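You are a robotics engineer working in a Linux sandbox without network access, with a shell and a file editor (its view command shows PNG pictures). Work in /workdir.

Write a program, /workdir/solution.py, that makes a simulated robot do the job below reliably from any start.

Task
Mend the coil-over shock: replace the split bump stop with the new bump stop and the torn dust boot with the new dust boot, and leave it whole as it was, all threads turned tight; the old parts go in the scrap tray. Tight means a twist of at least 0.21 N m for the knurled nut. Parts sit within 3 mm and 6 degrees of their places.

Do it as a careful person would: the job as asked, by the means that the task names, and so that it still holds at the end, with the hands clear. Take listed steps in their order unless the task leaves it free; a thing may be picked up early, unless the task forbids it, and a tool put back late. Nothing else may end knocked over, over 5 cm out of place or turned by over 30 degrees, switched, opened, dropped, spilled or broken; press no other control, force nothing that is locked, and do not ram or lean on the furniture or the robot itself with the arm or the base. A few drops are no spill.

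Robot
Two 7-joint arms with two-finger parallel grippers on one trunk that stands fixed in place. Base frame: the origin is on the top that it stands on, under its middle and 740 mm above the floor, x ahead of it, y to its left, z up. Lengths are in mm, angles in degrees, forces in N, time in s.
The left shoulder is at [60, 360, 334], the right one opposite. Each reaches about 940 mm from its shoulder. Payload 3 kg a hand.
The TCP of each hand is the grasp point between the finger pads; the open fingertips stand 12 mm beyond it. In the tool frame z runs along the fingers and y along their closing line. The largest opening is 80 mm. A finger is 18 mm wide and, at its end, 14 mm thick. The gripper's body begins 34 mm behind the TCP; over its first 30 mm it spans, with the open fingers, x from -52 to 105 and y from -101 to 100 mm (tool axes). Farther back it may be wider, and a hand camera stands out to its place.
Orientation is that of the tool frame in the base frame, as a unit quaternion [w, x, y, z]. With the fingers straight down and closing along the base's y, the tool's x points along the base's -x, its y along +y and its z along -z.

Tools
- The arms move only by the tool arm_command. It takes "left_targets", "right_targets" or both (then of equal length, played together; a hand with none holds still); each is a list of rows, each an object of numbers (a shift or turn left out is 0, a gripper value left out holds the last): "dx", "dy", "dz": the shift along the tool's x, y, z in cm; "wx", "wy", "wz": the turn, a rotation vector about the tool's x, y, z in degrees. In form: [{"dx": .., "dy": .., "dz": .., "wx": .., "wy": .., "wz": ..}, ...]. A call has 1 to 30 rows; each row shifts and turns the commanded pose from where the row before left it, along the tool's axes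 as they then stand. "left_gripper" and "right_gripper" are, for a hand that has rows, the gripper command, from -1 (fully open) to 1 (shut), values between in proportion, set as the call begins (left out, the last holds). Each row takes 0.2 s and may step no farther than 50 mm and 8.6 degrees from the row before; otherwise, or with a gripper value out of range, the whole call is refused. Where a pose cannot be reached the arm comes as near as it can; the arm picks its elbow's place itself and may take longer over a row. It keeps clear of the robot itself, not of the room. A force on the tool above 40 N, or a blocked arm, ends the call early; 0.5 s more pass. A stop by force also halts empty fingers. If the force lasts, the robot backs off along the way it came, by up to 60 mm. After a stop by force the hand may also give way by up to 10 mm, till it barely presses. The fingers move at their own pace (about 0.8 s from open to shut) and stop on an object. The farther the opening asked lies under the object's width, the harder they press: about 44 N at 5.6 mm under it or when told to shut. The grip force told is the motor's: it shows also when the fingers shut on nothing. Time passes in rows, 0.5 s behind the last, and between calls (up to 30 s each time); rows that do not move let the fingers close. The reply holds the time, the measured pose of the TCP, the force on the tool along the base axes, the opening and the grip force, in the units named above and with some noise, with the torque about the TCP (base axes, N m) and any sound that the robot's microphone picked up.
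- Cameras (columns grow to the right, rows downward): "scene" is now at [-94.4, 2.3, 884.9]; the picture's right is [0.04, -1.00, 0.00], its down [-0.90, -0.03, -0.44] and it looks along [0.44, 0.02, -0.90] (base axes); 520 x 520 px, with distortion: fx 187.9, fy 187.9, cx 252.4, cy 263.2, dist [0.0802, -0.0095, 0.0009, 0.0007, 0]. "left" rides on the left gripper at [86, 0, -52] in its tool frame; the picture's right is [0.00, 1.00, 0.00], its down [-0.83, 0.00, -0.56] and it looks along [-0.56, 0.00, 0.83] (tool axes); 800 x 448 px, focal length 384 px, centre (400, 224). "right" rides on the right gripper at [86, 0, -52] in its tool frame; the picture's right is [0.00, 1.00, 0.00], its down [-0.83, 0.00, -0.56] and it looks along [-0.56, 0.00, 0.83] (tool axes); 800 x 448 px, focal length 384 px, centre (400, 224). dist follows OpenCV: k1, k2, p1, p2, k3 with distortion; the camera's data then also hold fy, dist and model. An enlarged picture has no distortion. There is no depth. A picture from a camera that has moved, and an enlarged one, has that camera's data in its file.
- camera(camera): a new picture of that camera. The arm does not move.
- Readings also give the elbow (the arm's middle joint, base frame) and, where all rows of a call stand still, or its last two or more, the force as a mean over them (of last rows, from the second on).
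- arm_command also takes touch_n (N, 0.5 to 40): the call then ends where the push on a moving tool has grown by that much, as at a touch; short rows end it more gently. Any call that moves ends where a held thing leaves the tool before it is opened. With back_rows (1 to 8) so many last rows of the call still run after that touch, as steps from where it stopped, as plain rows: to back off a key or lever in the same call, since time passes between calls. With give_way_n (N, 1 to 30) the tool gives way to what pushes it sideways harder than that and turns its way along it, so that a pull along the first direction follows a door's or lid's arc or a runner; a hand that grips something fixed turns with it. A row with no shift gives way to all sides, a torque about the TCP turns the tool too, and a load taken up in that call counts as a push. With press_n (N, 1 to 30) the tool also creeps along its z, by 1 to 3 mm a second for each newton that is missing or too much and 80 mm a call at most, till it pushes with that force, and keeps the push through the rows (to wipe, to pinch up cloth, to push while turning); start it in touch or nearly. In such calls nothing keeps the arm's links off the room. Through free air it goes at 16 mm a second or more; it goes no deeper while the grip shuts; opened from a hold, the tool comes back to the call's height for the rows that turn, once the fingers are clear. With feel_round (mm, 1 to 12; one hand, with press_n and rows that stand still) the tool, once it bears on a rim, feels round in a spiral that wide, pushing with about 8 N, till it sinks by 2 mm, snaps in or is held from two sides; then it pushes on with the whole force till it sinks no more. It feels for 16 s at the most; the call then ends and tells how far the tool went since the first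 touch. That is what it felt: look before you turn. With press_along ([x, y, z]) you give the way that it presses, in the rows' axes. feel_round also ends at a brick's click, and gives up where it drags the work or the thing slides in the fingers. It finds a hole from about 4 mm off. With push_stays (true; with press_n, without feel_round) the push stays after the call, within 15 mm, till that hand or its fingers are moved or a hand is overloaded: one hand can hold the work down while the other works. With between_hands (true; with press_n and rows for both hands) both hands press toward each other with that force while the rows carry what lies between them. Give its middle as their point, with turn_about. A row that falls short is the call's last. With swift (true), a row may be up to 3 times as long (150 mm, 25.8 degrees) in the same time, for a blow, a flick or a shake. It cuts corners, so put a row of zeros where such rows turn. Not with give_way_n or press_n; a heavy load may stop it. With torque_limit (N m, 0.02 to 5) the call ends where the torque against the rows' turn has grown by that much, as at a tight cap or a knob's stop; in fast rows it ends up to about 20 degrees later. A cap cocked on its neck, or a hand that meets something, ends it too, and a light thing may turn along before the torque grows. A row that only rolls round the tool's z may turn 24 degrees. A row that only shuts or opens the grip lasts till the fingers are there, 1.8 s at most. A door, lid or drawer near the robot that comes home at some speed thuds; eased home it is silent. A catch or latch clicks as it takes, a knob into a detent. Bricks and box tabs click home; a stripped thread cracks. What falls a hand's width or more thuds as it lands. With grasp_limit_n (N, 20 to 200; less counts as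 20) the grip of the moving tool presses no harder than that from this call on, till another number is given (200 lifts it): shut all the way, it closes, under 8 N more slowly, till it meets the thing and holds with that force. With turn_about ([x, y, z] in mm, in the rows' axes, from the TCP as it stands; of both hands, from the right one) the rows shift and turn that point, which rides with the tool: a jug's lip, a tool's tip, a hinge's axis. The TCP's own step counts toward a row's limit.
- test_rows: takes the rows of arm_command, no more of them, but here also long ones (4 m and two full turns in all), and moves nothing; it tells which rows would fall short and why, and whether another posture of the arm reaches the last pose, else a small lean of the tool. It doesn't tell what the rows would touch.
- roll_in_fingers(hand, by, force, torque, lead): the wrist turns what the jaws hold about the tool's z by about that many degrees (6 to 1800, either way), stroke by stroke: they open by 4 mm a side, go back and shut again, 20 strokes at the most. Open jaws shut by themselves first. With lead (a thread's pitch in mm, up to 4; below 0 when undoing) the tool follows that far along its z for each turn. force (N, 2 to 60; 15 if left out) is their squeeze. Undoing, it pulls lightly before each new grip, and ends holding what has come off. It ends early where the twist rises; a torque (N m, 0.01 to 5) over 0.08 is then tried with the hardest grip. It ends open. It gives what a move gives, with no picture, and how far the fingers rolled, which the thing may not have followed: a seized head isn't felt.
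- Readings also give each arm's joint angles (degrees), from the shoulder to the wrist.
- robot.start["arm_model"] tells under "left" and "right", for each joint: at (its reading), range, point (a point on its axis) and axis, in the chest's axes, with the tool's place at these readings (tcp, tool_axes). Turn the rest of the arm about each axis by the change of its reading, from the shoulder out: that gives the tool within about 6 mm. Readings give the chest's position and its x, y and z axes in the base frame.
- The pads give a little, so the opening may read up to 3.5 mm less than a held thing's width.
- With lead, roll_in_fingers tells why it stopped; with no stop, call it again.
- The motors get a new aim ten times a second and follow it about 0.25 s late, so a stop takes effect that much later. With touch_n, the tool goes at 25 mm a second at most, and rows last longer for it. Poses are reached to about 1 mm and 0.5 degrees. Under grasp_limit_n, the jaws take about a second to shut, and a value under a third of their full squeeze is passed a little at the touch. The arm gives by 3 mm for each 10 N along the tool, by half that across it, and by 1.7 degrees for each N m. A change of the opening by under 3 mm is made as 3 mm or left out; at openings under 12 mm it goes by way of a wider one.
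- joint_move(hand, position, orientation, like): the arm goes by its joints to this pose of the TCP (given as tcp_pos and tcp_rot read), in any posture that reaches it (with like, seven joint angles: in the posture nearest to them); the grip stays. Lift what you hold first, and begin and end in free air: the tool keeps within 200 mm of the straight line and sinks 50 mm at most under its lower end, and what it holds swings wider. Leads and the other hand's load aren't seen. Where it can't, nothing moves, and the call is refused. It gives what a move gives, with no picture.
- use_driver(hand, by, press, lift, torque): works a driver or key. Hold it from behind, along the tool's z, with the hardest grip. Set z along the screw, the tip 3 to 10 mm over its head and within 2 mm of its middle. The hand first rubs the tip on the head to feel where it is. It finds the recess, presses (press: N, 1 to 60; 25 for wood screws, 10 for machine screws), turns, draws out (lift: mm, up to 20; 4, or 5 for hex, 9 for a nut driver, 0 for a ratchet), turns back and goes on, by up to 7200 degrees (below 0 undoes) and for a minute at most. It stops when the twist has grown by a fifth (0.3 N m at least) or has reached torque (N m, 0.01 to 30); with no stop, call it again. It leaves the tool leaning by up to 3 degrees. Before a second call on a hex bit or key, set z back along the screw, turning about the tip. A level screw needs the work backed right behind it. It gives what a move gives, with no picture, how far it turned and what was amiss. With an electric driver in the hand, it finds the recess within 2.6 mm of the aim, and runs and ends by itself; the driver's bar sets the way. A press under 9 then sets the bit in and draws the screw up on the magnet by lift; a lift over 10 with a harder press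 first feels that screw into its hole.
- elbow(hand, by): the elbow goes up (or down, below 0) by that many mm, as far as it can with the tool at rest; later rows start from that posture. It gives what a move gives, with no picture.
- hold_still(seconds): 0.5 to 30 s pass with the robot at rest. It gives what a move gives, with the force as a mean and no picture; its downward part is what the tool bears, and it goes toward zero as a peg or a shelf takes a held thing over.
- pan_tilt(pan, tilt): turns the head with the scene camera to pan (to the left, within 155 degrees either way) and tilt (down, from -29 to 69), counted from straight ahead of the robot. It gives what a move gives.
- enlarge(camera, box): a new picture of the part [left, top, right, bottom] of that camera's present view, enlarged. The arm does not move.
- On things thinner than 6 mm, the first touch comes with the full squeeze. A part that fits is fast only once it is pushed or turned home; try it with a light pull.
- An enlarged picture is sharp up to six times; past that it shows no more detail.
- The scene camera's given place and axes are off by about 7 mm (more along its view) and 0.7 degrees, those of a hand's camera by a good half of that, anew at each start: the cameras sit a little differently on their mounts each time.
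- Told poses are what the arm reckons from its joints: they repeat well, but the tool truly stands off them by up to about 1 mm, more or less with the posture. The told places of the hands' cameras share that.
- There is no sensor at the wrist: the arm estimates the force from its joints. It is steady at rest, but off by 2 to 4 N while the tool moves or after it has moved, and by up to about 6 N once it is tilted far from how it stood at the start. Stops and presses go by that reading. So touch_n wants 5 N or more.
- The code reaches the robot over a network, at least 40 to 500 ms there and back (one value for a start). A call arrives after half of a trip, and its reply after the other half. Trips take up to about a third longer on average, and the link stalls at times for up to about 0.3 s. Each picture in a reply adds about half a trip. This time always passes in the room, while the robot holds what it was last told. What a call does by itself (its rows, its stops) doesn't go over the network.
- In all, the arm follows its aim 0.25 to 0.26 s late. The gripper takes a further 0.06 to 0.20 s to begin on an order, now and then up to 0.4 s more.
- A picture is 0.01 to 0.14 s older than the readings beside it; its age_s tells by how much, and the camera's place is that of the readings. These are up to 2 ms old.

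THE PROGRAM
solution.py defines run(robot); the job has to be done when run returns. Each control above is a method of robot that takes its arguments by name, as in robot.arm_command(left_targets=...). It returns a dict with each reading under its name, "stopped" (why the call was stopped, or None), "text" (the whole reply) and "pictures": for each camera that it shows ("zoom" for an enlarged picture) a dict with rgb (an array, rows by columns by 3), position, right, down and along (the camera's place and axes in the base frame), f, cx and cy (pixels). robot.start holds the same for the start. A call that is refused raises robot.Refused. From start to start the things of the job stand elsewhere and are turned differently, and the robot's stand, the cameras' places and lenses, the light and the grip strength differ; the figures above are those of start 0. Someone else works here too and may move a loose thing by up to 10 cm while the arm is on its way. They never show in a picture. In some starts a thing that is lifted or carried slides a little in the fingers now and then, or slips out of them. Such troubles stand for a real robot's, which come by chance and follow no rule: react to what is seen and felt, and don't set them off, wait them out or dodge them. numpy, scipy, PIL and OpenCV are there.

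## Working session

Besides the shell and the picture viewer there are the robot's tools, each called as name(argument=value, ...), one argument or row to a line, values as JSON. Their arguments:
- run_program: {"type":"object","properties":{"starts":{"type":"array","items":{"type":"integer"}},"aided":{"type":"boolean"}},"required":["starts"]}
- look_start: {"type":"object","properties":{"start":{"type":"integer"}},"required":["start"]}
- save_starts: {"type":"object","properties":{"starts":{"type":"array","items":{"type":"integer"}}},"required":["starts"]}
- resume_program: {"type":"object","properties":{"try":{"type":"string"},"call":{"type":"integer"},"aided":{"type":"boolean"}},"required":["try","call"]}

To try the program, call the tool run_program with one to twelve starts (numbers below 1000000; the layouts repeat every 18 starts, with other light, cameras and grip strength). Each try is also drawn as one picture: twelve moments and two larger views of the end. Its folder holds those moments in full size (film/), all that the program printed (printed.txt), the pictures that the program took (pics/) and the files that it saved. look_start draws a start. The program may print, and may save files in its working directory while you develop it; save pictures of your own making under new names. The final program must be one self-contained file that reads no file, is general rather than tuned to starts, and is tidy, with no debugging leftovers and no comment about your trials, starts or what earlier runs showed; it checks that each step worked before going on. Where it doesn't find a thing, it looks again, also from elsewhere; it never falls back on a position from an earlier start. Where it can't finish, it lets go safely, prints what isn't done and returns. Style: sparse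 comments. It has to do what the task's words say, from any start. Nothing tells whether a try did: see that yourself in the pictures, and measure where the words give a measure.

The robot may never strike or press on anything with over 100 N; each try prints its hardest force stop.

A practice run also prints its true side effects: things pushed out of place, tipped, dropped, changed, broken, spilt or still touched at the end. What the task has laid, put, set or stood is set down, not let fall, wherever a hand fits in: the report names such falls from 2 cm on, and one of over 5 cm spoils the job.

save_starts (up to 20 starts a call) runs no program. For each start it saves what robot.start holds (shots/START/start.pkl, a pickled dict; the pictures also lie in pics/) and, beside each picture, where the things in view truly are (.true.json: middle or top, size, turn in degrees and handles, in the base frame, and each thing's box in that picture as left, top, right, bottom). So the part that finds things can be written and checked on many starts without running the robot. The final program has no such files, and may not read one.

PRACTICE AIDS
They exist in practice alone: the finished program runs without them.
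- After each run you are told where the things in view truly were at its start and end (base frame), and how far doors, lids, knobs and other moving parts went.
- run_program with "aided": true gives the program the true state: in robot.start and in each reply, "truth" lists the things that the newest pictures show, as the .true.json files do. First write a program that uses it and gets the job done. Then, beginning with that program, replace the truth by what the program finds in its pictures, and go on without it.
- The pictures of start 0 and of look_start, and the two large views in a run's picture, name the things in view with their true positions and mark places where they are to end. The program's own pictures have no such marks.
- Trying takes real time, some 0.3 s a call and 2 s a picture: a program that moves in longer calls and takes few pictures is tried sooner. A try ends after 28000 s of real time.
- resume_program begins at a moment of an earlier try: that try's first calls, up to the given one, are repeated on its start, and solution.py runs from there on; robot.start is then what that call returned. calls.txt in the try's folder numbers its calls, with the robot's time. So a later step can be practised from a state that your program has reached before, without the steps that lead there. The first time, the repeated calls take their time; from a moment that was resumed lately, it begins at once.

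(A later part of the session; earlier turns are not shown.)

run_program(
  starts=[5,6,7,8,9,10,11,12,13,14,16,17],
  aided=true,
)

```text
start 5: the program ran to its end; ended at 373 s after 281 calls; force stops 0; side effects: none; picture: runs/025_start5/film.png
truly, at the start (base frame, mm): new bump stop middle [214.0, -341.0, 13.0], turned -20.0 degrees; new dust boot middle [311.0, -220.0, 44.0], turned -64.0 degrees; coil spring middle [280.0, -50.0, 114.0], turned -90.0 degrees; spring top cap middle [280.0, -50.0, 169.0], turned -90.0 degrees; knurled nut middle [280.0, -50.0, 188.0], turned -90.0 degrees; w scrap top [225.0, 117.0, 4.0], turned -54.0 degrees; leaflet middle [525.0, -234.0, 133.0], turned -100.0 degrees
truly, at the end (base frame, mm): new bump stop middle [280.0, -50.0, 125.0], turned -22.0 degrees; new dust boot middle [280.0, -50.0, 106.0], turned -68.0 degrees; coil spring middle [279.0, -50.0, 114.0], turned -90.0 degrees; spring top cap middle [355.0, 97.0, 22.0], turned 61.0 degrees; knurled nut middle [166.0, -180.0, 8.0], turned 46.0 degrees; split bump stop middle [178.0, 118.0, 17.0], turned 149.0 degrees; torn dust boot middle [221.0, 175.0, 48.0], turned -91.0 degrees; w scrap top [219.0, 123.0, 4.0], turned -52.0 degrees
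  held lifted [ 0.4 -1.   0.2] tilt 0 w 58.2
  held over rod [-1.6 -0.4  0.7] tilt 0 w 58.2
  held at rod [-0.9 -0.5  0.6] tilt 0 w 58.2
   [256] stop: stopped in row 3 (left hand): the force on the tool changed by as much as was asked; the c
  down [0.2 0.5 0.3] [-0.3  1.2 -2.1]
  on {'name': 'coil spring', 'centre': [280.0, -49.0, 114.0], 'size': [58.0, 58.0, 98.0], 'yaw': -90.0, 'tilt': 0, 'foot_top_z': [65.0, 163.0]}
== on spring top cap t=347.5 call=260
  pick spring top cap left -3.161492210193728 0 32.948877491717745
  grip spring top cap 55.7 31.8 [-0.1  1.3  0.1] at [450.2 104.9  18.3]
  held gripped [-0.2 -0.9  0.7] tilt 0 w 55.7
  held lifted [-0.5 -1.  -0.1] tilt 0 w 55.7
   [273] stop: stopped in row 7 (left hand): the held thing left the tool; the commanded pose is now the 
   [273] heard: thud
TRAVEL STOP
FELL SHORT [288.7 -44.5 234. ] [280.2 -48.8 233.6] [ 28.9  -7.1  31.8 141.5   4.9  44.7  69.8]
   TILTED {'name': 'spring top cap', 'centre': [355.0, 97.0, 22.0], 'size': [58.0, 58.0, 21.0], 'yaw': 61.0, 'tilt': 38, 'foot_top_z': [-9.0, 54.0]}
  LOST spring top cap {'name': 'spring top cap', 'centre': [355.0, 97.0, 22.0], 'size': [58.0, 58.0, 21.0], 'yaw': 61.0, 'tilt': 38, 'foot_top_z': [-9.0, 54.0]}
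RETRY [288.7 -44.5 234. ] 0.0
{'new bump stop': {'name': 'new bump stop', 'centre': [280.0, -50.0, 125.0], 'size': [32.0, 32.0, 26.0], 'yaw': -22.0, 'tilt': 0, 'foot_top_z': [112.0, 138.0]}, 'new dust boot': {'name': 'new dust boot', 'centre': [280.0, -50.0, 106.0], 'size': [58.0, 58.0, 87.0], 'yaw': -68.0, 'tilt': 0, 'foot_top_z': [62.0, 149.0]}, 'coil spring': {'name': 'coil spring', 'centre': [279.0, -50.0, 114.0], 'size': [58.0, 58.0, 98.0], 'yaw': -90.0, 'tilt': 0, 'foot_top_z': [65.0, 163.0]}, 'spring top cap': {'name': 'spring top cap', 'centre': [355.0, 97.0, 22.0], 'size': [58.0, 58.0, 21.0], 'yaw': 61.0, 'tilt': 38, 'foot_top_z': [-9.0, 54.0]}, 'knurled nut': {'name': 'knurled nut', 'centre': [166.0, -180.0, 8.0], 'size': [30.0, 30.0, 16.0], 'yaw': 46.0, 'tilt': 0, 'foot_top_z': [0.0, 16.0]}, 'split bump stop': {'name': 'split bump stop', 'centre': [178.0, 118.0, 17.0], 'size': [32.0, 32.0, 26.0], 'yaw': 149.0, 'tilt': 0, 'foot_top_z': [4.0, 30.0]}, 'torn dust boot': {'name': 'torn dust boot', 'centre': [221.0, 175.0, 48.0], 'size': [58.0, 58.0, 87.0], 'yaw': -91.0, 'tilt': 0, 'foot_top_z': [4.0, 91.0]}, 'w scrap': {'name': 'w scrap', 'top': [219.0, 123.0, 4.0], 'size': [164.0, 144.0], 'yaw': -52.0}}
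real 600.9103441238403 sim 373.0

start 6: the program ran to its end; ended at 576 s after 365 calls; force stops 0; side effects: none; picture: runs/025_start6/film.png
truly, at the start (base frame, mm): new bump stop middle [416.0, -87.0, 13.0], turned 127.0 degrees; new dust boot middle [303.0, -270.0, 44.0], turned -110.0 degrees; coil spring middle [330.0, 0.0, 114.0], turned -90.0 degrees; spring top cap middle [330.0, 0.0, 169.0], turned -90.0 degrees; knurled nut middle [330.0, 0.0, 188.0], turned -90.0 degrees; torn dust boot middle [330.0, 0.0, 106.0], turned -90.0 degrees; w scrap top [241.0, 262.0, 4.0], turned -91.0 degrees; leaflet middle [596.0, -250.0, 133.0], turned -86.0 degrees
truly, at the end (base frame, mm): new dust boot middle [330.0, 0.0, 106.0], turned -109.0 degrees; coil spring middle [330.0, -1.0, 114.0], turned -90.0 degrees; spring top cap middle [330.0, -1.0, 168.0], turned -92.0 degrees; knurled nut middle [330.0, 0.0, 187.0], turned -48.0 degrees; split bump stop middle [240.0, 215.0, 17.0], turned -131.0 degrees; torn dust boot middle [274.0, 304.0, 48.0], turned -12.0 degrees; w scrap top [241.0, 262.0, 4.0], turned -91.0 degrees
.244563500649235
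  grip coil spring 58.2 23.9 [-0.5 -0.6  0.6] at [ 195.  -145.2   96.8]
  held gripped [0.  0.2 0.2] tilt 0 w 58.2
  held lifted [ 0.5 -0.1  0.6] tilt 0 w 58.2
  held over rod [-0.1 -0.3 -0.1] tilt 0 w 58.2
  held at rod [-0.1  0.2  0.7] tilt 0 w 58.2
   [255] stop: stopped in row 3 (left hand): the force on the tool changed by as much as was asked; the c
  down [ 0.6 -1.3  0.3] [ 0.7 -0.3 -2.1]
  on {'name': 'coil spring', 'centre': [330.0, -1.0, 114.0], 'size': [58.0, 58.0, 98.0], 'yaw': -90.0, 'tilt': 0, 'foot_top_z': [65.0, 163.0]}
== on spring top cap t=401.2 call=259
  pick spring top cap left -119.14648956234512 0 31.772163160228274
  grip spring top cap 56.9 26.7 [ 1.7 -0.5  1.8] at [495.7  66.2  18.7]
  held gripped [-0.7 -0.2  0.3] tilt 0 w 56.9
  held lifted [ 0.  -0.2 -0.4] tilt 0 w 56.9
  held over rod [0.6 0.2 0.3] tilt 1 w 56.9
  held at rod [ 0.2  0.3 -0.2] tilt 0 w 56.9
   [277] stop: stopped in row 1 (left hand): the force on the tool changed by as much as was asked; the c
  down [-0.  -0.2 -0.8] [ 0.2  0.  -0.1]
  on {'name': 'spring top cap', 'centre': [330.0, -1.0, 169.0], 'size': [58.0, 58.0, 21.0], 'yaw': -91.0, 'tilt': 0, 'foot_top_z': [158.0, 179.0]}
== on knurled nut t=428.2 call=281
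  pick knurled nut left -141.3137131119538 0 33.97790738246323
  grip knurled nut 29.8 22.6 [ 0.2 -0.3  1.1] at [179.8   4.   14.1]
  held gripped [ 0.2  1.  -0.6] tilt 0 w 29.8
  held lifted [ 0.7  0.7 -0.2] tilt 0 w 29.8
  held over rod [-0.4 -0.5 -0.5] tilt 0 w 29.8
  held at rod [-0.5 -0.7 -0.4] tilt 0 w 29.8
   [299] stop: stopped in row 1 (left hand): the force on the tool changed by as much as was asked; the c
  nut touch [330.7   0.4 202.2] [-0.8 -0.3  1.5]
  started [329.7   0.6 201.4] [-2.9  0.4  3.3]
  stroke 0 [330.1   0.2 200.3] -243 -0.07 [-3.2  4.1  3.7] [330.0, 0.0, 195.0]
  stroke 1 [329.9   0.4 198.9] -243 0.03 [ 0.1 -0.4 -0.2] [330.0, 0.0, 194.0]
  stroke 2 [330.4  -0.3 197.2] -243 -0.02 [ 0.8 -1.8 -0.9] [330.0, 0.0, 193.0]
  stroke 3 [329.9   0.3 195.9] -243 -0.03 [-0.2  0.7 -0.4] [330.0, 0.0, 192.0]
  stroke 4 [330.2  -0.2 194.6] -243 -0.04 [-0.6 -1.5  1.2] [330.0, 0.0, 190.0]
  stroke 5 [329.9   0.1 193.3] -243 -0.04 [ 1.  -0.3  1.1] [330.0, 0.0, 189.0]
   [349] stop: stopped in row 14 (left hand): the torque grew by the amount asked; the commanded pose is 
  stroke 6 [329.8   0.2 192.2] -201 -0.03 [ 1.2 -1.2  0.9] [330.0, 0.0, 188.0]
  twists [0.08, 0.12, 0.13, 0.39, 0.58, 0.61]
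real 868.7675313949585 sim 575.2

start 7: the program ran to its end; ended at 505 s after 398 calls; force stops 0; side effects: none; picture: runs/025_start7/film.png
truly, at the start (base frame, mm): new bump stop middle [295.0, -267.0, 13.0], turned 86.0 degrees; new dust boot middle [376.0, -211.0, 44.0], turned -62.0 degrees; coil spring middle [330.0, 0.0, 114.0], turned -90.0 degrees; spring top cap middle [330.0, 0.0, 169.0], turned -90.0 degrees; knurled nut middle [330.0, 0.0, 188.0], turned -90.0 degrees; torn dust boot middle [330.0, 0.0, 106.0], turned -90.0 degrees; w scrap top [450.0, 291.0, 4.0], turned -130.0 degrees; leaflet middle [603.0, -178.0, 133.0], turned -92.0 degrees
truly, at the end (base frame, mm): new dust boot middle [330.0, 0.0, 106.0], turned -66.0 degrees; coil spring middle [331.0, 0.0, 114.0], turned -91.0 degrees; spring top cap middle [330.0, -1.0, 168.0], turned -91.0 degrees; knurled nut middle [330.0, 0.0, 187.0], turned -51.0 degrees; split bump stop middle [493.0, 285.0, 17.0], turned -52.0 degrees; torn dust boot middle [453.0, 344.0, 48.0], turned -66.0 degrees; w scrap top [450.0, 291.0, 4.0], turned -130.0 degrees
nd): the force on the tool changed by as much as was asked; the c
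  down [ 0.4  0.  -0.5] [ 2.6  0.4 -3.1]
  on {'name': 'coil spring', 'centre': [331.0, 0.0, 114.0], 'size': [58.0, 58.0, 98.0], 'yaw': -90.0, 'tilt': 0, 'foot_top_z': [65.0, 163.0]}
== on spring top cap t=336.8 call=259
  pick spring top cap left -144.60744367157287 0 40.280724710670846
  grip spring top cap 56.9 28.1 [2.  1.3 2.1] at [ 194.6 -129.8   17.9]
  held gripped [ 0.4 -0.2  1.1] tilt 0 w 56.9
  held lifted [-0.1  0.2  0.5] tilt 0 w 56.9
  held over rod [0.1 0.1 1.1] tilt 0 w 56.9
  held at rod [0.1 0.  0.7] tilt 0 w 56.9
   [277] stop: stopped in row 1 (left hand): the force on the tool changed by as much as was asked; the c
  down [ 0.4 -0.8 -0.2] [ 1.6  0.3 -0.2]
  on {'name': 'spring top cap', 'centre': [330.0, -1.0, 169.0], 'size': [58.0, 58.0, 21.0], 'yaw': -91.0, 'tilt': 0, 'foot_top_z': [158.0, 179.0]}
== on knurled nut t=356.9 call=281
  pick knurled nut left -141.33778410693714 0 33.94996868227372
  grip knurled nut 29.6 21.6 [1.4 0.3 2.6] at [180.3   4.8  14.1]
  held gripped [ 0.7  0.2 -0.6] tilt 0 w 29.6
  held lifted [-0.3 -0.3 -0.2] tilt 1 w 29.6
  held over rod [ 0.9  0.  -0.9] tilt 0 w 29.6
  held at rod [ 0.8  0.5 -0.2] tilt 0 w 29.6
   [299] stop: stopped in row 1 (left hand): the force on the tool changed by as much as was asked; the c
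  nut touch [329.5  -0.4 202.2] [-0.2 -0.2  0.6]
  started [329.6  -0.4 201.1] [ 3.3 -0.8  2.6]
  stroke 0 [329.8  -0.2 199.9] -243 -0.05 [0.8 0.1 3.5] [330.0, 0.0, 195.0]
  stroke 1 [329.7  -0.5 198. ] -243 0.09 [ 0.8 -0.4  0.4] [330.0, 0.0, 194.0]
   [321] stop: stopped in row 6 (left hand): the torque grew by the amount asked; the commanded pose is n
  stroke 2 [330.1  -1.2 198.3] -50 -0.06 [ 1.9 -0.2  2.4] [330.0, 0.0, 193.0]
  twists [0.0, 0.01, 0.21, 0.14, 0.1, 0.06, 0.01, 0.05, 0.07, 0.06, 0.11, 0.03, 0.02, 0.0, 0.05, 0.03]
  stroke 3 [329.4   0.4 196.4] -243 -0.03 [-2.8 -1.5  0.8] [330.0, 0.0, 192.0]
  stroke 4 [329.5  -0.1 194.9] -243 -0.12 [ 0.  -0.1 -0.1] [330.0, 0.0, 191.0]
  stroke 5 [329.6   0.3 193.8] -243 0.11 [-4.   0.   1.8] [330.0, 0.0, 190.0]
  stroke 6 [329.3   0.3 192.3] -243 0.08 [-2.7  1.9  1.3] [330.0, 0.0, 189.0]
   [376] stop: stopped in row 13 (left hand): the torque grew by the amount asked; the commanded pose is 
  stroke 7 [329.7  -0.3 191.4] -187 0.31 [-0.3  0.4 -0.7] [330.0, 0.0, 187.0]
  twists [0.52, 0.39, 0.28, 0.1, 0.22, 0.21, 0.07, -0.03, 0.1, 0.44, 0.6, 0.54]
real 825.0449252128601 sim 505.0

start 8: the program ran to its end; ended at 769 s after 519 calls; force stops 0; side effects: none; picture: runs/025_start8/film.png
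truly, at the start (base frame, mm): new bump stop middle [426.0, -296.0, 13.0], turned -108.0 degrees; new dust boot middle [376.0, -146.0, 44.0], turned 48.0 degrees; coil spring middle [330.0, 0.0, 114.0], turned -90.0 degrees; spring top cap middle [330.0, 0.0, 169.0], turned -90.0 degrees; knurled nut middle [330.0, 0.0, 188.0], turned -90.0 degrees; torn dust boot middle [330.0, 0.0, 106.0], turned -90.0 degrees; w scrap top [362.0, 304.0, 4.0], turned -108.0 degrees; leaflet middle [586.0, -95.0, 133.0], turned -93.0 degrees
truly, at the end (base frame, mm): new dust boot middle [329.0, 1.0, 105.0], turned 43.0 degrees; coil spring middle [330.0, 1.0, 114.0], turned -95.0 degrees; spring top cap middle [330.0, 0.0, 168.0], turned -101.0 degrees; knurled nut middle [330.0, 0.0, 187.0], turned -69.0 degrees; split bump stop middle [404.0, 313.0, 17.0], turned -55.0 degrees; torn dust boot middle [344.0, 353.0, 48.0], turned -27.0 degrees; w scrap top [362.0, 304.0, 4.0], turned -108.0 degrees
2] tilt 0 w 29.9
  held lifted [ 0.3 -0.2 -0.1] tilt 0 w 29.9
  held over rod [-0.2 -0.2 -0.6] tilt 0 w 29.9
  held at rod [-0.2 -0.4 -0.2] tilt 0 w 29.9
   [308] stop: stopped in row 1 (left hand): the force on the tool changed by as much as was asked; the c
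  nut touch [329.9   0.2 202.1] [-0.7  1.5  1.1]
  started [329.8   0.3 200.8] [-2.6  0.4  2.6]
  stroke 0 [330.1   0.2 199.3] -243 -0.2 [0.2 0.2 2.2] [330.0, 0.0, 195.0]
  stroke 1 [330.1  -0.1 198. ] -243 -0.02 [0.8 1.3 0.4] [330.0, 0.0, 194.0]
  stroke 2 [329.9   0.1 196.8] -243 -0.13 [-0.5  1.7  1.8] [330.0, 0.0, 193.0]
  stroke 3 [329.7   0.4 195.3] -243 -0.21 [0.4 4.1 1. ] [330.0, 0.0, 192.0]
  stroke 4 [330.1  -0.2 194.3] -243 -0.16 [0.1 1.1 0.7] [330.0, 0.0, 190.0]
  stroke 5 [330.    0.1 192.8] -243 -0.06 [ 0.7 -0.4  3.1] [330.0, 0.0, 189.0]
   [358] stop: stopped in row 15 (left hand): the torque grew by the amount asked; the commanded pose is 
  stroke 6 [330.4  -0.4 191.1] -228 -0.2 [ 1.9 -0.1  2.4] [330.0, 0.0, 188.0]
  twists [0.35, 0.44, 0.35, 0.29, 0.08, -0.02, 0.04, -0.01, -0.22, 0.01, 0.34, 0.53, 0.16, 0.37, 0.3, -0.01]
   [385] stop: stopped in row 3 (left hand): the torque grew by the amount asked; the commanded pose is n
  stroke 7 [330.5   0.4 192.6] 32 -0.01 [ 1.7 -0.7  1.7] [330.0, 0.0, 187.0]
  twists [-0.21, 0.01, 0.17, 0.36, 0.17, 0.34, 0.13, 0.1, 0.29, -0.06, 0.06, -0.24, 0.09, 0.38, 0.33, 0.21]
   [412] stop: stopped in row 3 (left hand): the torque grew by the amount asked; the commanded pose is n
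  stroke 8 [330.7   0.5 192.6] 30 -0.21 [3.8 0.  2.1] [330.0, 0.0, 187.0]
  twists [-0.2, -0.29, 0.05, 0.41, 0.3, 0.11, 0.11, -0.01, 0.1, -0.12, -0.27, -0.3, -0.14, 0.19, 0.49, 0.0]
   [439] stop: stopped in row 3 (left hand): the torque grew by the amount asked; the commanded pose is n
  stroke 9 [329.9   0.1 192.2] 30 -0.2 [-0.6  0.9  3.6] [330.0, 0.0, 187.0]
  twists [-0.23, -0.17, 0.07, 0.46, 0.35, 0.32, 0.09, -0.1, -0.07, 0.12, -0.14, -0.12, -0.04, 0.18, 0.34, 0.16]
   [466] stop: stopped in row 6 (left hand): the torque grew by the amount asked; the commanded pose is n
  stroke 10 [330.    0.2 192.9] -31 -0.1 [ 0.5 -0.5  1.8] [330.0, 0.0, 187.0]
  twists [-0.08, -0.19, -0.24, 0.05, 0.22, 0.11, 0.2, 0.33, 0.07, -0.09, 0.08, 0.07, -0.34, 0.06, 0.38, 0.25]
  stroke 11 [330.2  -0.5 190.9] -243 -0.15 [ 0.7 -1.4  1.6] [330.0, 0.0, 187.0]
  twists [0.07, 0.05, 0.1, -0.16, -0.07, -0.09, 0.03, 0.23, 0.47, 0.05, 0.15, 0.25, 0.1, 0.03, -0.15, -0.24]
real 1281.8098797798157 sim 768.9

start 9: the program ran to its end; ended at 286 s after 222 calls; force stops 0; side effects: none; picture: runs/025_start9/film.png
truly, at the start (base frame, mm): new bump stop middle [465.0, -147.0, 13.0], turned -26.0 degrees; new dust boot middle [340.0, -341.0, 44.0], turned -3.0 degrees; coil spring middle [330.0, -100.0, 114.0], turned -90.0 degrees; spring top cap middle [330.0, -100.0, 169.0], turned -90.0 degrees; knurled nut middle [330.0, -100.0, 188.0], turned -90.0 degrees; torn dust boot middle [330.0, -100.0, 106.0], turned -90.0 degrees; w scrap top [271.0, 207.0, 4.0], turned -100.0 degrees; leaflet middle [614.0, -350.0, 133.0], turned -90.0 degrees
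truly, at the end (base frame, mm): new bump stop middle [179.0, -17.0, 16.0], turned -59.0 degrees; new dust boot middle [340.0, -341.0, 44.0], turned -3.0 degrees; coil spring middle [225.0, -244.0, 49.0], turned 145.0 degrees; spring top cap middle [480.0, -5.0, 11.0], turned -91.0 degrees; knurled nut middle [180.0, -95.0, 8.0], turned 47.0 degrees; split bump stop middle [310.0, 222.0, 17.0], turned -64.0 degrees; torn dust boot middle [247.0, 254.0, 48.0], turned -28.0 degrees; w scrap top [271.0, 207.0, 4.0], turned -100.0 degrees
scrap [309.3 222.6   4. ] -18.873992297345097 30 9.042939940024226
  held over tray [ 0.9 -0.3  0.6] tilt 12 w 26.3
  held near tray [ 1.1  0.  -0.4] tilt 12 w 26.3
   [184] stop: stopped in row 1 (left hand): the force on the tool changed by as much as was asked; the c
  touched at [-0.2  0.1  2.1] [-0.5  2.5  1.1]
  placed {'name': 'split bump stop', 'centre': [310.0, 222.0, 17.0], 'size': [32.0, 32.0, 26.0], 'yaw': -64.0, 'tilt': 0, 'foot_top_z': [4.0, 30.0]}
== on new bump stop t=240.0 call=190
  pick new bump stop right 17.746875082288685 0 28.571203076093084
  grip new bump stop 27.0 17.1 [-0.8  2.2 -2.5] at [ 465.3 -147.4   19.2]
  held gripped [-0.3  0.4 -0.2] tilt 0 w 27.0
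  held lifted [0.3 0.3 0. ] tilt 0 w 26.6
  aside [195.  40.   0.] 51.36332142131346 31.586989817239353
   [213] stop: stopped in row 9 (right hand): the held thing left the tool; the commanded pose is now the
   [213] heard: thud
TRAVEL STOP
   TILTED {'name': 'new bump stop', 'centre': [179.0, -17.0, 16.0], 'size': [32.0, 32.0, 26.0], 'yaw': -59.0, 'tilt': 90, 'foot_top_z': [-3.0, 35.0]}
  LOST new bump stop {'name': 'new bump stop', 'centre': [179.0, -17.0, 16.0], 'size': [32.0, 32.0, 26.0], 'yaw': -59.0, 'tilt': 90, 'foot_top_z': [-3.0, 35.0]}
RETRY [194.4  39.9 149.1] 0.0
{'new bump stop': {'name': 'new bump stop', 'centre': [179.0, -17.0, 16.0], 'size': [32.0, 32.0, 26.0], 'yaw': -59.0, 'tilt': 90, 'foot_top_z': [-3.0, 35.0]}, 'new dust boot': {'name': 'new dust boot', 'centre': [340.0, -341.0, 44.0], 'size': [58.0, 58.0, 87.0], 'yaw': -3.0, 'tilt': 0, 'foot_top_z': [0.0, 87.0]}, 'coil spring': {'name': 'coil spring', 'centre': [225.0, -244.0, 49.0], 'size': [58.0, 58.0, 98.0], 'yaw': 145.0, 'tilt': 0, 'foot_top_z': [0.0, 98.0]}, 'spring top cap': {'name': 'spring top cap', 'centre': [480.0, -5.0, 11.0], 'size': [58.0, 58.0, 21.0], 'yaw': -91.0, 'tilt': 0, 'foot_top_z': [0.0, 21.0]}, 'knurled nut': {'name': 'knurled nut', 'centre': [180.0, -95.0, 8.0], 'size': [30.0, 30.0, 16.0], 'yaw': 47.0, 'tilt': 0, 'foot_top_z': [0.0, 16.0]}, 'split bump stop': {'name': 'split bump stop', 'centre': [310.0, 222.0, 17.0], 'size': [32.0, 32.0, 26.0], 'yaw': -64.0, 'tilt': 0, 'foot_top_z': [4.0, 30.0]}, 'torn dust boot': {'name': 'torn dust boot', 'centre': [247.0, 254.0, 48.0], 'size': [58.0, 58.0, 87.0], 'yaw': -28.0, 'tilt': 0, 'foot_top_z': [4.0, 91.0]}, 'w scrap': {'name': 'w scrap', 'top': [271.0, 207.0, 4.0], 'size': [164.0, 144.0], 'yaw': -100.0}}
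real 465.5876588821411 sim 285.4

start 10: the program ran to its end; ended at 797 s after 479 calls; force stops 0; side effects: none; picture: runs/025_start10/film.png
truly, at the start (base frame, mm): new bump stop middle [322.0, -408.0, 13.0], turned 90.0 degrees; new dust boot middle [311.0, -123.0, 44.0], turned 152.0 degrees; coil spring middle [330.0, 0.0, 114.0], turned -90.0 degrees; spring top cap middle [330.0, 0.0, 169.0], turned -90.0 degrees; knurled nut middle [330.0, 0.0, 188.0], turned -90.0 degrees; torn dust boot middle [330.0, 0.0, 106.0], turned -90.0 degrees; w scrap top [256.0, 235.0, 4.0], turned -60.0 degrees; leaflet middle [536.0, -269.0, 133.0], turned -102.0 degrees
truly, at the end (base frame, mm): new dust boot middle [330.0, 0.0, 106.0], turned 147.0 degrees; coil spring middle [330.0, 0.0, 114.0], turned -92.0 degrees; spring top cap middle [330.0, 0.0, 168.0], turned -92.0 degrees; knurled nut middle [330.0, 0.0, 187.0], turned -18.0 degrees; split bump stop middle [279.0, 195.0, 17.0], turned -128.0 degrees; torn dust boot middle [263.0, 287.0, 48.0], turned 38.0 degrees; w scrap top [256.0, 236.0, 4.0], turned -60.0 degrees
 [58.0, 58.0, 21.0], 'yaw': -91.0, 'tilt': 0, 'foot_top_z': [158.0, 179.0]}
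== on knurled nut t=480.1 call=282
  pick knurled nut left -141.3137131119538 0 33.99648917556658
  grip knurled nut 29.2 23.6 [ 0.6 -2.5  0.9] at [179.1   5.   13.9]
  held gripped [ 0.9  0.  -0.4] tilt 0 w 29.2
  held lifted [0.1 0.9 0.3] tilt 0 w 29.2
  held over rod [-2.3 -2.6 -0.8] tilt 0 w 29.2
  held at rod [-2.2 -2.8  0.4] tilt 0 w 29.2
   [300] stop: stopped in row 1 (left hand): the force on the tool changed by as much as was asked; the c
  nut touch [332.2   2.2 202. ] [ 0.8 -1.7  1. ]
  started [329.9   2.3 200.9] [-5.8 -0.3  4.7]
  stroke 0 [330.6   0.4 200.1] -243 -0.1 [3.1 2.8 1.3] [330.0, 0.0, 195.0]
  stroke 1 [330.    2.2 198.4] -243 -0.13 [-3.   7.   3.8] [330.0, 0.0, 194.0]
  stroke 2 [330.8   0.3 197.9] -243 -0.23 [ 4.9 -1.3  3.2] [330.0, 0.0, 193.0]
  stroke 3 [330.3   1.5 196.4] -243 -0.18 [-0.6  3.2  4.9] [330.0, 0.0, 192.0]
  stroke 4 [330.8   0.6 194.6] -243 -0.11 [1.1 2.3 1.8] [330.0, 0.0, 190.0]
  stroke 5 [329.9   2.  193.1] -243 -0.28 [-1.2  4.   1.9] [330.0, 0.0, 189.0]
  stroke 6 [331.    0.4 191.4] -243 0.18 [ 2.6 -2.6 -0.1] [330.0, 0.0, 188.0]
   [357] stop: stopped in row 5 (left hand): the torque grew by the amount asked; the commanded pose is n
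  stroke 7 [330.8   0.8 191.8] -13 0.01 [-2.9 -0.8  1. ] [330.0, 0.0, 187.0]
  twists [0.25, 0.24, 0.2, 0.05, 0.01, 0.06, -0.12, -0.15, -0.19, -0.36, 0.04, 0.25, 0.29, 0.31, 0.11, 0.15]
   [384] stop: stopped in row 6 (left hand): the torque grew by the amount asked; the commanded pose is n
  stroke 8 [330.8   0.6 191.6] -59 -0.27 [ 0.2 -3.2  0.9] [330.0, 0.0, 187.0]
  twists [0.23, 0.12, 0.02, -0.07, -0.28, -0.07, 0.21, 0.48, 0.29, 0.26, 0.07, -0.12, -0.16, -0.19, 0.0, 0.15]
   [411] stop: stopped in row 4 (left hand): the torque grew by the amount asked; the commanded pose is n
  stroke 9 [330.2   0.9 192.2] -16 -0.13 [ 1.4 -0.9  1.6] [330.0, 0.0, 187.0]
  twists [0.03, 0.03, -0.12, -0.14, -0.12, -0.24, 0.24, 0.48, 0.32, 0.21, 0.27, -0.01, -0.02, -0.05, -0.12, -0.34]
   [438] stop: stopped in row 2 (left hand): the torque grew by the amount asked; the commanded pose is n
  stroke 10 [329.5   0.1 192.8] 36 -0.3 [-1.3 -1.6 -0.7] [330.0, 0.0, 187.0]
  twists [0.15, -0.06, -0.02, -0.07, -0.2, -0.35, 0.1, 0.39, 0.14, 0.16, -0.01, 0.08, -0.07, -0.21, -0.13, -0.17]
  stroke 11 [330.9   0.4 190.9] -243 -0.09 [ 3.4 -0.5  0.7] [330.0, 0.0, 187.0]
  twists [0.43, 0.5, 0.36, 0.35]
real 1256.9325222969055 sim 796.4

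start 11: the program ran to its end; ended at 636 s after 400 calls; force stops 0; side effects: none; picture: runs/025_start11/film.png
truly, at the start (base frame, mm): new bump stop middle [426.0, 144.0, 13.0], turned -11.0 degrees; new dust boot middle [329.0, -145.0, 44.0], turned -166.0 degrees; coil spring middle [330.0, 100.0, 114.0], turned -90.0 degrees; spring top cap middle [330.0, 100.0, 169.0], turned -90.0 degrees; knurled nut middle [330.0, 100.0, 188.0], turned -90.0 degrees; torn dust boot middle [330.0, 100.0, 106.0], turned -90.0 degrees; w scrap top [343.0, 288.0, 4.0], turned -98.0 degrees; leaflet middle [573.0, -95.0, 133.0], turned -87.0 degrees; scrap tray middle [343.0, 288.0, 18.0], turned -98.0 degrees
truly, at the end (base frame, mm): new dust boot middle [330.0, 100.0, 106.0], turned -169.0 degrees; coil spring middle [331.0, 100.0, 114.0], turned -90.0 degrees; spring top cap middle [331.0, 100.0, 168.0], turned -90.0 degrees; knurled nut middle [330.0, 100.0, 187.0], turned -71.0 degrees; split bump stop middle [383.0, 304.0, 17.0], turned -54.0 degrees; torn dust boot middle [317.0, 334.0, 48.0], turned -62.0 degrees; w scrap top [343.0, 288.0, 4.0], turned -99.0 degrees
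] at [ 196.5 -194.9   96.4]
  held gripped [-1.5 -0.1  0.6] tilt 0 w 56.4
  held lifted [-1.3  0.   0.8] tilt 0 w 56.3
  held over rod [-0.3 -0.2  0.9] tilt 0 w 56.3
  held at rod [-1.1  0.   0.4] tilt 0 w 56.3
   [280] stop: stopped in row 3 (left hand): the force on the tool changed by as much as was asked; the c
  down [ 0.4 -0.1 -0.2] [ 0.8 -0.8 -1.5]
  on {'name': 'coil spring', 'centre': [331.0, 100.0, 114.0], 'size': [58.0, 58.0, 98.0], 'yaw': -89.0, 'tilt': 0, 'foot_top_z': [65.0, 163.0]}
== on spring top cap t=443.2 call=284
  pick spring top cap left -45.72281250732472 0 31.100085955909538
  grip spring top cap 57.5 27.1 [1.  0.1 1.1] at [540.  224.1  18.4]
  held gripped [-1.  -0.1  0.6] tilt 0 w 57.5
  held lifted [-0.5 -0.2  0.3] tilt 0 w 57.5
  held over rod [-1.4  0.  -0.3] tilt 0 w 57.5
  held at rod [-1.7 -0.2 -0.1] tilt 0 w 57.5
   [302] stop: stopped in row 1 (left hand): the force on the tool changed by as much as was asked; the c
  down [ 0.2  0.  -0.8] [ 1.3 -0.1  1.4]
  on {'name': 'spring top cap', 'centre': [331.0, 100.0, 169.0], 'size': [58.0, 58.0, 21.0], 'yaw': -90.0, 'tilt': 0, 'foot_top_z': [158.0, 179.0]}
== on knurled nut t=472.1 call=306
  pick knurled nut left -1.0545731056337644 0 44.322447173040025
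  grip knurled nut 29.9 21.8 [ 1.  -0.3 -0.8] at [240.3 -44.5  13.8]
  held gripped [-0.3 -0.5 -0.3] tilt 0 w 29.9
  held lifted [ 0.  -0.1 -0.4] tilt 0 w 29.9
  held over rod [ 0.7  0.6 -0.4] tilt 0 w 29.9
  held at rod [ 0.5  0.5 -0.2] tilt 0 w 29.9
   [324] stop: stopped in row 1 (left hand): the force on the tool changed by as much as was asked; the c
  nut touch [329.8  99.7 202.3] [ 2.4 -0.8 -2.6]
  started [330.5  99.9 200.9] [4.6 1.  2.5]
  stroke 0 [330.5 100.6 199.7] -234 0.08 [ 0.3 -0.4  0.2] [330.0, 100.0, 195.0]
  stroke 1 [330.4 100.6 198.2] -234 -0.08 [-0.1  0.8  0.9] [330.0, 100.0, 194.0]
  stroke 2 [330.6 100.  196.9] -234 0.12 [ 4.7  1.5 -0.3] [330.0, 100.0, 193.0]
  stroke 3 [329.5 101.4 195.8] -234 0.17 [0.6 7.3 1.2] [330.0, 100.0, 192.0]
  stroke 4 [330.6  99.8 194.5] -234 0.1 [5.1 0.2 1.7] [330.0, 100.0, 190.0]
  stroke 5 [330.  101.3 193. ] -234 0.06 [2.8 4.2 1.5] [330.0, 100.0, 189.0]
   [374] stop: stopped in row 15 (left hand): the torque grew by the amount asked; the commanded pose is 
  stroke 6 [330.5 100.3 191.5] -226 -0.07 [ 3.1 -0.5  0. ] [330.0, 100.0, 188.0]
  twists [0.13, 0.16, 0.41, 0.17, 0.21, 0.45, 0.45, 0.15, 0.15, 0.07, 0.1, 0.0, 0.08, 0.49, 0.62, 0.63]
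real 957.2882516384125 sim 635.3

start 12: the program ran to its end; ended at 543 s after 414 calls; force stops 0; side effects: none; picture: runs/025_start12/film.png
truly, at the start (base frame, mm): new bump stop middle [293.0, -82.0, 13.0], turned 116.0 degrees; new dust boot middle [151.0, 28.0, 44.0], turned 71.0 degrees; coil spring middle [330.0, 100.0, 114.0], turned -90.0 degrees; spring top cap middle [330.0, 100.0, 169.0], turned -90.0 degrees; knurled nut middle [330.0, 100.0, 188.0], turned -90.0 degrees; torn dust boot middle [330.0, 100.0, 106.0], turned -90.0 degrees; w scrap top [387.0, 397.0, 4.0], turned -105.0 degrees; leaflet middle [603.0, -7.0, 133.0], turned -89.0 degrees
truly, at the end (base frame, mm): new dust boot middle [330.0, 100.0, 106.0], turned 71.0 degrees; coil spring middle [331.0, 100.0, 114.0], turned -90.0 degrees; spring top cap middle [330.0, 100.0, 168.0], turned -90.0 degrees; knurled nut middle [330.0, 100.0, 187.0], turned -19.0 degrees; split bump stop middle [427.0, 408.0, 17.0], turned -55.0 degrees; torn dust boot middle [367.0, 445.0, 48.0], turned 14.0 degrees; w scrap top [387.0, 397.0, 4.0], turned -105.0 degrees
58.0, 98.0], 'yaw': -90.0, 'tilt': 0, 'foot_top_z': [65.0, 163.0]}
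== on spring top cap t=350.7 call=262
  pick spring top cap left -212.66340412106217 0 40.675881926924944
  grip spring top cap 57.2 29.0 [0.2 0.  2.9] at [ 166.  -119.1   18.7]
  held gripped [ 0.  -0.9  0.3] tilt 0 w 57.2
  held lifted [-0.2 -0.8 -0.7] tilt 0 w 57.2
  held over rod [ 0.6  0.3 -0.3] tilt 1 w 57.2
  held at rod [ 1.1  0.  -0.6] tilt 1 w 57.2
   [281] stop: stopped in row 1 (left hand): the force on the tool changed by as much as was asked; the c
  down [-0.1  0.2 -0.2] [-0.5 -1.6  2.8]
  on {'name': 'spring top cap', 'centre': [330.0, 100.0, 169.0], 'size': [58.0, 58.0, 21.0], 'yaw': -90.0, 'tilt': 0, 'foot_top_z': [158.0, 179.0]}
== on knurled nut t=379.5 call=285
  pick knurled nut left 27.90011961829859 0 68.51505509527544
  grip knurled nut 29.9 22.5 [-0.7 -0.8  0.8] at [ 389.5 -150.7   14.1]
  held gripped [ 0.5 -0.3 -0.6] tilt 0 w 29.9
  held lifted [ 0.6 -0.6 -0.3] tilt 0 w 29.9
  held over rod [ 0.  -0.1 -0.2] tilt 0 w 29.9
  held at rod [0.5 0.1 0.1] tilt 0 w 29.9
   [303] stop: stopped in row 1 (left hand): the force on the tool changed by as much as was asked; the c
  nut touch [329.   99.8 202.2] [-1.6  0.8  3.9]
  started [329.7 100.8 200.7] [-1.7  2.9  2.2]
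  stroke 0 [329.6 100.4 199.9] -234 0.04 [-2.6  3.4  4.3] [330.0, 100.0, 195.0]
  stroke 1 [329.8 100.3 198.1] -234 0.17 [-1.6  5.6  3.6] [330.0, 100.0, 194.0]
   [325] stop: stopped in row 15 (left hand): the torque grew by the amount asked; the commanded pose is 
  stroke 2 [329.7 100.3 197.4] -233 0.19 [-0.7 -1.8  2.3] [330.0, 100.0, 193.0]
  twists [0.18, 0.06, 0.01, 0.05, 0.08, 0.1, 0.02, -0.07, -0.01, 0.05, 0.06, 0.11, 0.09, 0.18, 0.12, 0.2]
  stroke 3 [329.1 101.1 195.8] -234 0.07 [-5.7  0.3  3.5] [330.0, 100.0, 191.0]
   [359] stop: stopped in row 8 (left hand): the torque grew by the amount asked; the commanded pose is n
  stroke 4 [329.3 100.8 195.5] -63 0.06 [-1.2  1.2  2.6] [330.0, 100.0, 190.0]
  twists [0.13, 0.1, 0.04, 0.13, 0.11, 0.2, 0.24, 0.09, 0.12, 0.18, 0.18, 0.12, 0.21, 0.09, 0.03, 0.08]
  stroke 5 [329.2 100.8 194. ] -234 0.07 [-3.6  1.4  4.1] [330.0, 100.0, 190.0]
  stroke 6 [329.5 100.5 193.4] -234 0.06 [0.6 4.  2.7] [330.0, 100.0, 188.0]
   [400] stop: stopped in row 4 (left hand): the torque grew by the amount asked; the commanded pose is n
  stroke 7 [330.2 100.5 192.4] -1 0.09 [0.9 1.  2.8] [330.0, 100.0, 187.0]
  twists [0.48, 0.42, 0.38, 0.35]
real 861.8566205501556 sim 542.9

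start 13: the program ran to its end; ended at 626 s after 373 calls; force stops 0; side effects: none; picture: runs/025_start13/film.png
truly, at the start (base frame, mm): new bump stop middle [416.0, -55.0, 13.0], turned 105.0 degrees; new dust boot middle [247.0, 119.0, 44.0], turned -6.0 degrees; coil spring middle [330.0, 50.0, 114.0], turned -90.0 degrees; spring top cap middle [330.0, 50.0, 169.0], turned -90.0 degrees; knurled nut middle [330.0, 50.0, 188.0], turned -90.0 degrees; torn dust boot middle [330.0, 50.0, 106.0], turned -90.0 degrees; w scrap top [304.0, 252.0, 4.0], turned -90.0 degrees; leaflet middle [599.0, -211.0, 133.0], turned -90.0 degrees; scrap tray middle [304.0, 252.0, 18.0], turned -90.0 degrees
truly, at the end (base frame, mm): new dust boot middle [330.0, 50.0, 106.0], turned -9.0 degrees; coil spring middle [330.0, 51.0, 114.0], turned -88.0 degrees; spring top cap middle [330.0, 51.0, 168.0], turned -92.0 degrees; knurled nut middle [330.0, 50.0, 187.0], turned -58.0 degrees; split bump stop middle [340.0, 274.0, 17.0], turned -112.0 degrees; torn dust boot middle [272.0, 294.0, 48.0], turned -97.0 degrees; w scrap top [304.0, 252.0, 4.0], turned -90.0 degrees
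 spring 57.3 22.8 [0.7 0.6 2.1] at [165.2 -95.5  96.6]
  held gripped [-0.2 -0.5  0.4] tilt 0 w 57.3
  held lifted [-0.1 -0.1 -0.2] tilt 0 w 57.3
  held over rod [-0.6 -1.   0.3] tilt 0 w 57.3
  held at rod [-0.7 -0.1  0.1] tilt 0 w 57.3
   [258] stop: stopped in row 3 (left hand): the force on the tool changed by as much as was asked; the c
  down [ 0.2  0.9 -0.5] [ 1.  -0.3 -1.5]
  on {'name': 'coil spring', 'centre': [330.0, 51.0, 114.0], 'size': [58.0, 58.0, 98.0], 'yaw': -88.0, 'tilt': 0, 'foot_top_z': [65.0, 163.0]}
== on spring top cap t=429.5 call=262
  pick spring top cap left 55.61098853367966 0 31.969904610091387
  grip spring top cap 57.0 26.4 [ 1.1 -0.1  1.5] at [493.9 115.9  18.9]
  held gripped [0.1 0.1 0.1] tilt 0 w 57.0
  held lifted [ 0.6  0.2 -0.3] tilt 0 w 57.0
  held over rod [-0.4 -0.5 -0.3] tilt 0 w 57.0
  held at rod [0.9 0.2 0.2] tilt 0 w 57.0
   [280] stop: stopped in row 1 (left hand): the force on the tool changed by as much as was asked; the c
  down [ 0.5  0.8 -0.3] [0.3 0.6 0.8]
  on {'name': 'spring top cap', 'centre': [330.0, 51.0, 169.0], 'size': [58.0, 58.0, 21.0], 'yaw': -92.0, 'tilt': 0, 'foot_top_z': [158.0, 179.0]}
== on knurled nut t=459.8 call=284
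  pick knurled nut left 37.05059700708611 0 38.02366703862043
  grip knurled nut 29.8 21.3 [0.4 0.4 0.8] at [ 299.5 -109.8   14. ]
  held gripped [ 0.5 -0.2 -0.5] tilt 0 w 29.8
  held lifted [ 0.2  0.3 -1.3] tilt 0 w 29.8
  held over rod [-0.2 -0.4 -0.2] tilt 0 w 29.8
  held at rod [-0.1 -0.3 -0.1] tilt 0 w 29.8
   [302] stop: stopped in row 1 (left hand): the force on the tool changed by as much as was asked; the c
  nut touch [330.4  50.1 202.4] [0.3 1.8 0.8]
  started [330.1  50.5 201.2] [0.7 0.3 1.3]
  stroke 0 [330.3  49.9 199.9] -239 0.17 [0.7 0.9 0.8] [330.0, 50.0, 195.0]
  stroke 1 [329.9  50.1 199. ] -239 0.02 [0.7 0.4 1.4] [330.0, 50.0, 194.0]
  stroke 2 [330.2  50.2 196.7] -239 0.08 [0.3 0.5 0.8] [330.0, 50.0, 193.0]
  stroke 3 [330.2  50.4 196.1] -239 0.07 [-0.5  0.9  1.6] [330.0, 50.0, 192.0]
  stroke 4 [329.6  50.9 194.2] -239 0.17 [0.4 3.7 1.7] [330.0, 50.0, 190.0]
  stroke 5 [330.6  49.7 192.8] -239 0.13 [3.1 1.4 1.3] [330.0, 50.0, 189.0]
  stroke 6 [330.3  50.6 191.5] -239 -0.1 [1.2 0.4 0.8] [330.0, 50.0, 188.0]
   [359] stop: stopped in row 3 (left hand): the torque grew by the amount asked; the commanded pose is n
  stroke 7 [329.5  50.  192.3] 34 0.05 [-1.9  0.8  1.6] [330.0, 50.0, 187.0]
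  twists [0.35, 0.41, 0.67, 0.6]
real 934.480302810669 sim 625.6

start 14: the program ran to its end; ended at 553 s after 420 calls; force stops 0; side effects: none; picture: runs/025_start14/film.png
truly, at the start (base frame, mm): new bump stop middle [222.0, 42.0, 13.0], turned -62.0 degrees; new dust boot middle [232.0, -94.0, 44.0], turned -101.0 degrees; coil spring middle [330.0, 100.0, 114.0], turned -90.0 degrees; spring top cap middle [330.0, 100.0, 169.0], turned -90.0 degrees; knurled nut middle [330.0, 100.0, 188.0], turned -90.0 degrees; torn dust boot middle [330.0, 100.0, 106.0], turned -90.0 degrees; w scrap top [403.0, 284.0, 4.0], turned -126.0 degrees; scrap tray middle [403.0, 284.0, 18.0], turned -126.0 degrees; leaflet middle [582.0, -94.0, 133.0], turned -93.0 degrees
truly, at the end (base frame, mm): new dust boot middle [330.0, 100.0, 106.0], turned -100.0 degrees; coil spring middle [329.0, 100.0, 114.0], turned -91.0 degrees; spring top cap middle [330.0, 100.0, 168.0], turned -90.0 degrees; knurled nut middle [330.0, 100.0, 187.0], turned 170.0 degrees; split bump stop middle [445.0, 280.0, 17.0], turned -146.0 degrees; torn dust boot middle [402.0, 337.0, 48.0], turned -91.0 degrees; w scrap top [403.0, 284.0, 4.0], turned -126.0 degrees
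 was asked; the c
  down [ 0.4 -0.8 -0.3] [ 1.7  0.  -1.8]
  on {'name': 'coil spring', 'centre': [331.0, 99.0, 114.0], 'size': [58.0, 58.0, 98.0], 'yaw': -90.0, 'tilt': 0, 'foot_top_z': [65.0, 163.0]}
== on spring top cap t=363.5 call=274
  pick spring top cap left 5.93823495122399 0 41.79234883218837
  grip spring top cap 55.8 25.5 [ 1.5 -1.   1.7] at [ 330.8 -193.6   18.2]
  held gripped [-0.8 -0.4  0.8] tilt 0 w 55.8
  held lifted [-0.6  0.3  0.7] tilt 0 w 55.8
  held over rod [ 0.2 -0.5  0.6] tilt 1 w 55.8
  held at rod [-0.5 -0.3  0.2] tilt 1 w 55.8
   [292] stop: stopped in row 1 (left hand): the force on the tool changed by as much as was asked; the c
  down [-0.2  0.3 -0.6] [0.8 0.1 0.6]
  on {'name': 'spring top cap', 'centre': [330.0, 100.0, 169.0], 'size': [58.0, 58.0, 21.0], 'yaw': -89.0, 'tilt': 0, 'foot_top_z': [158.0, 179.0]}
== on knurled nut t=385.6 call=296
  pick knurled nut right 13.521158932173549 0 38.610621063821654
  grip knurled nut 29.9 24.9 [ 0.3 -0.4  0.1] at [359.1 -75.   12.7]
  held gripped [0.9 0.  0.8] tilt 0 w 29.9
  held lifted [ 1.  -0.1  0.7] tilt 0 w 29.9
  held over rod [-0.6 -0.7  0.7] tilt 0 w 29.5
  held at rod [-0.8 -0.8  1.2] tilt 0 w 29.5
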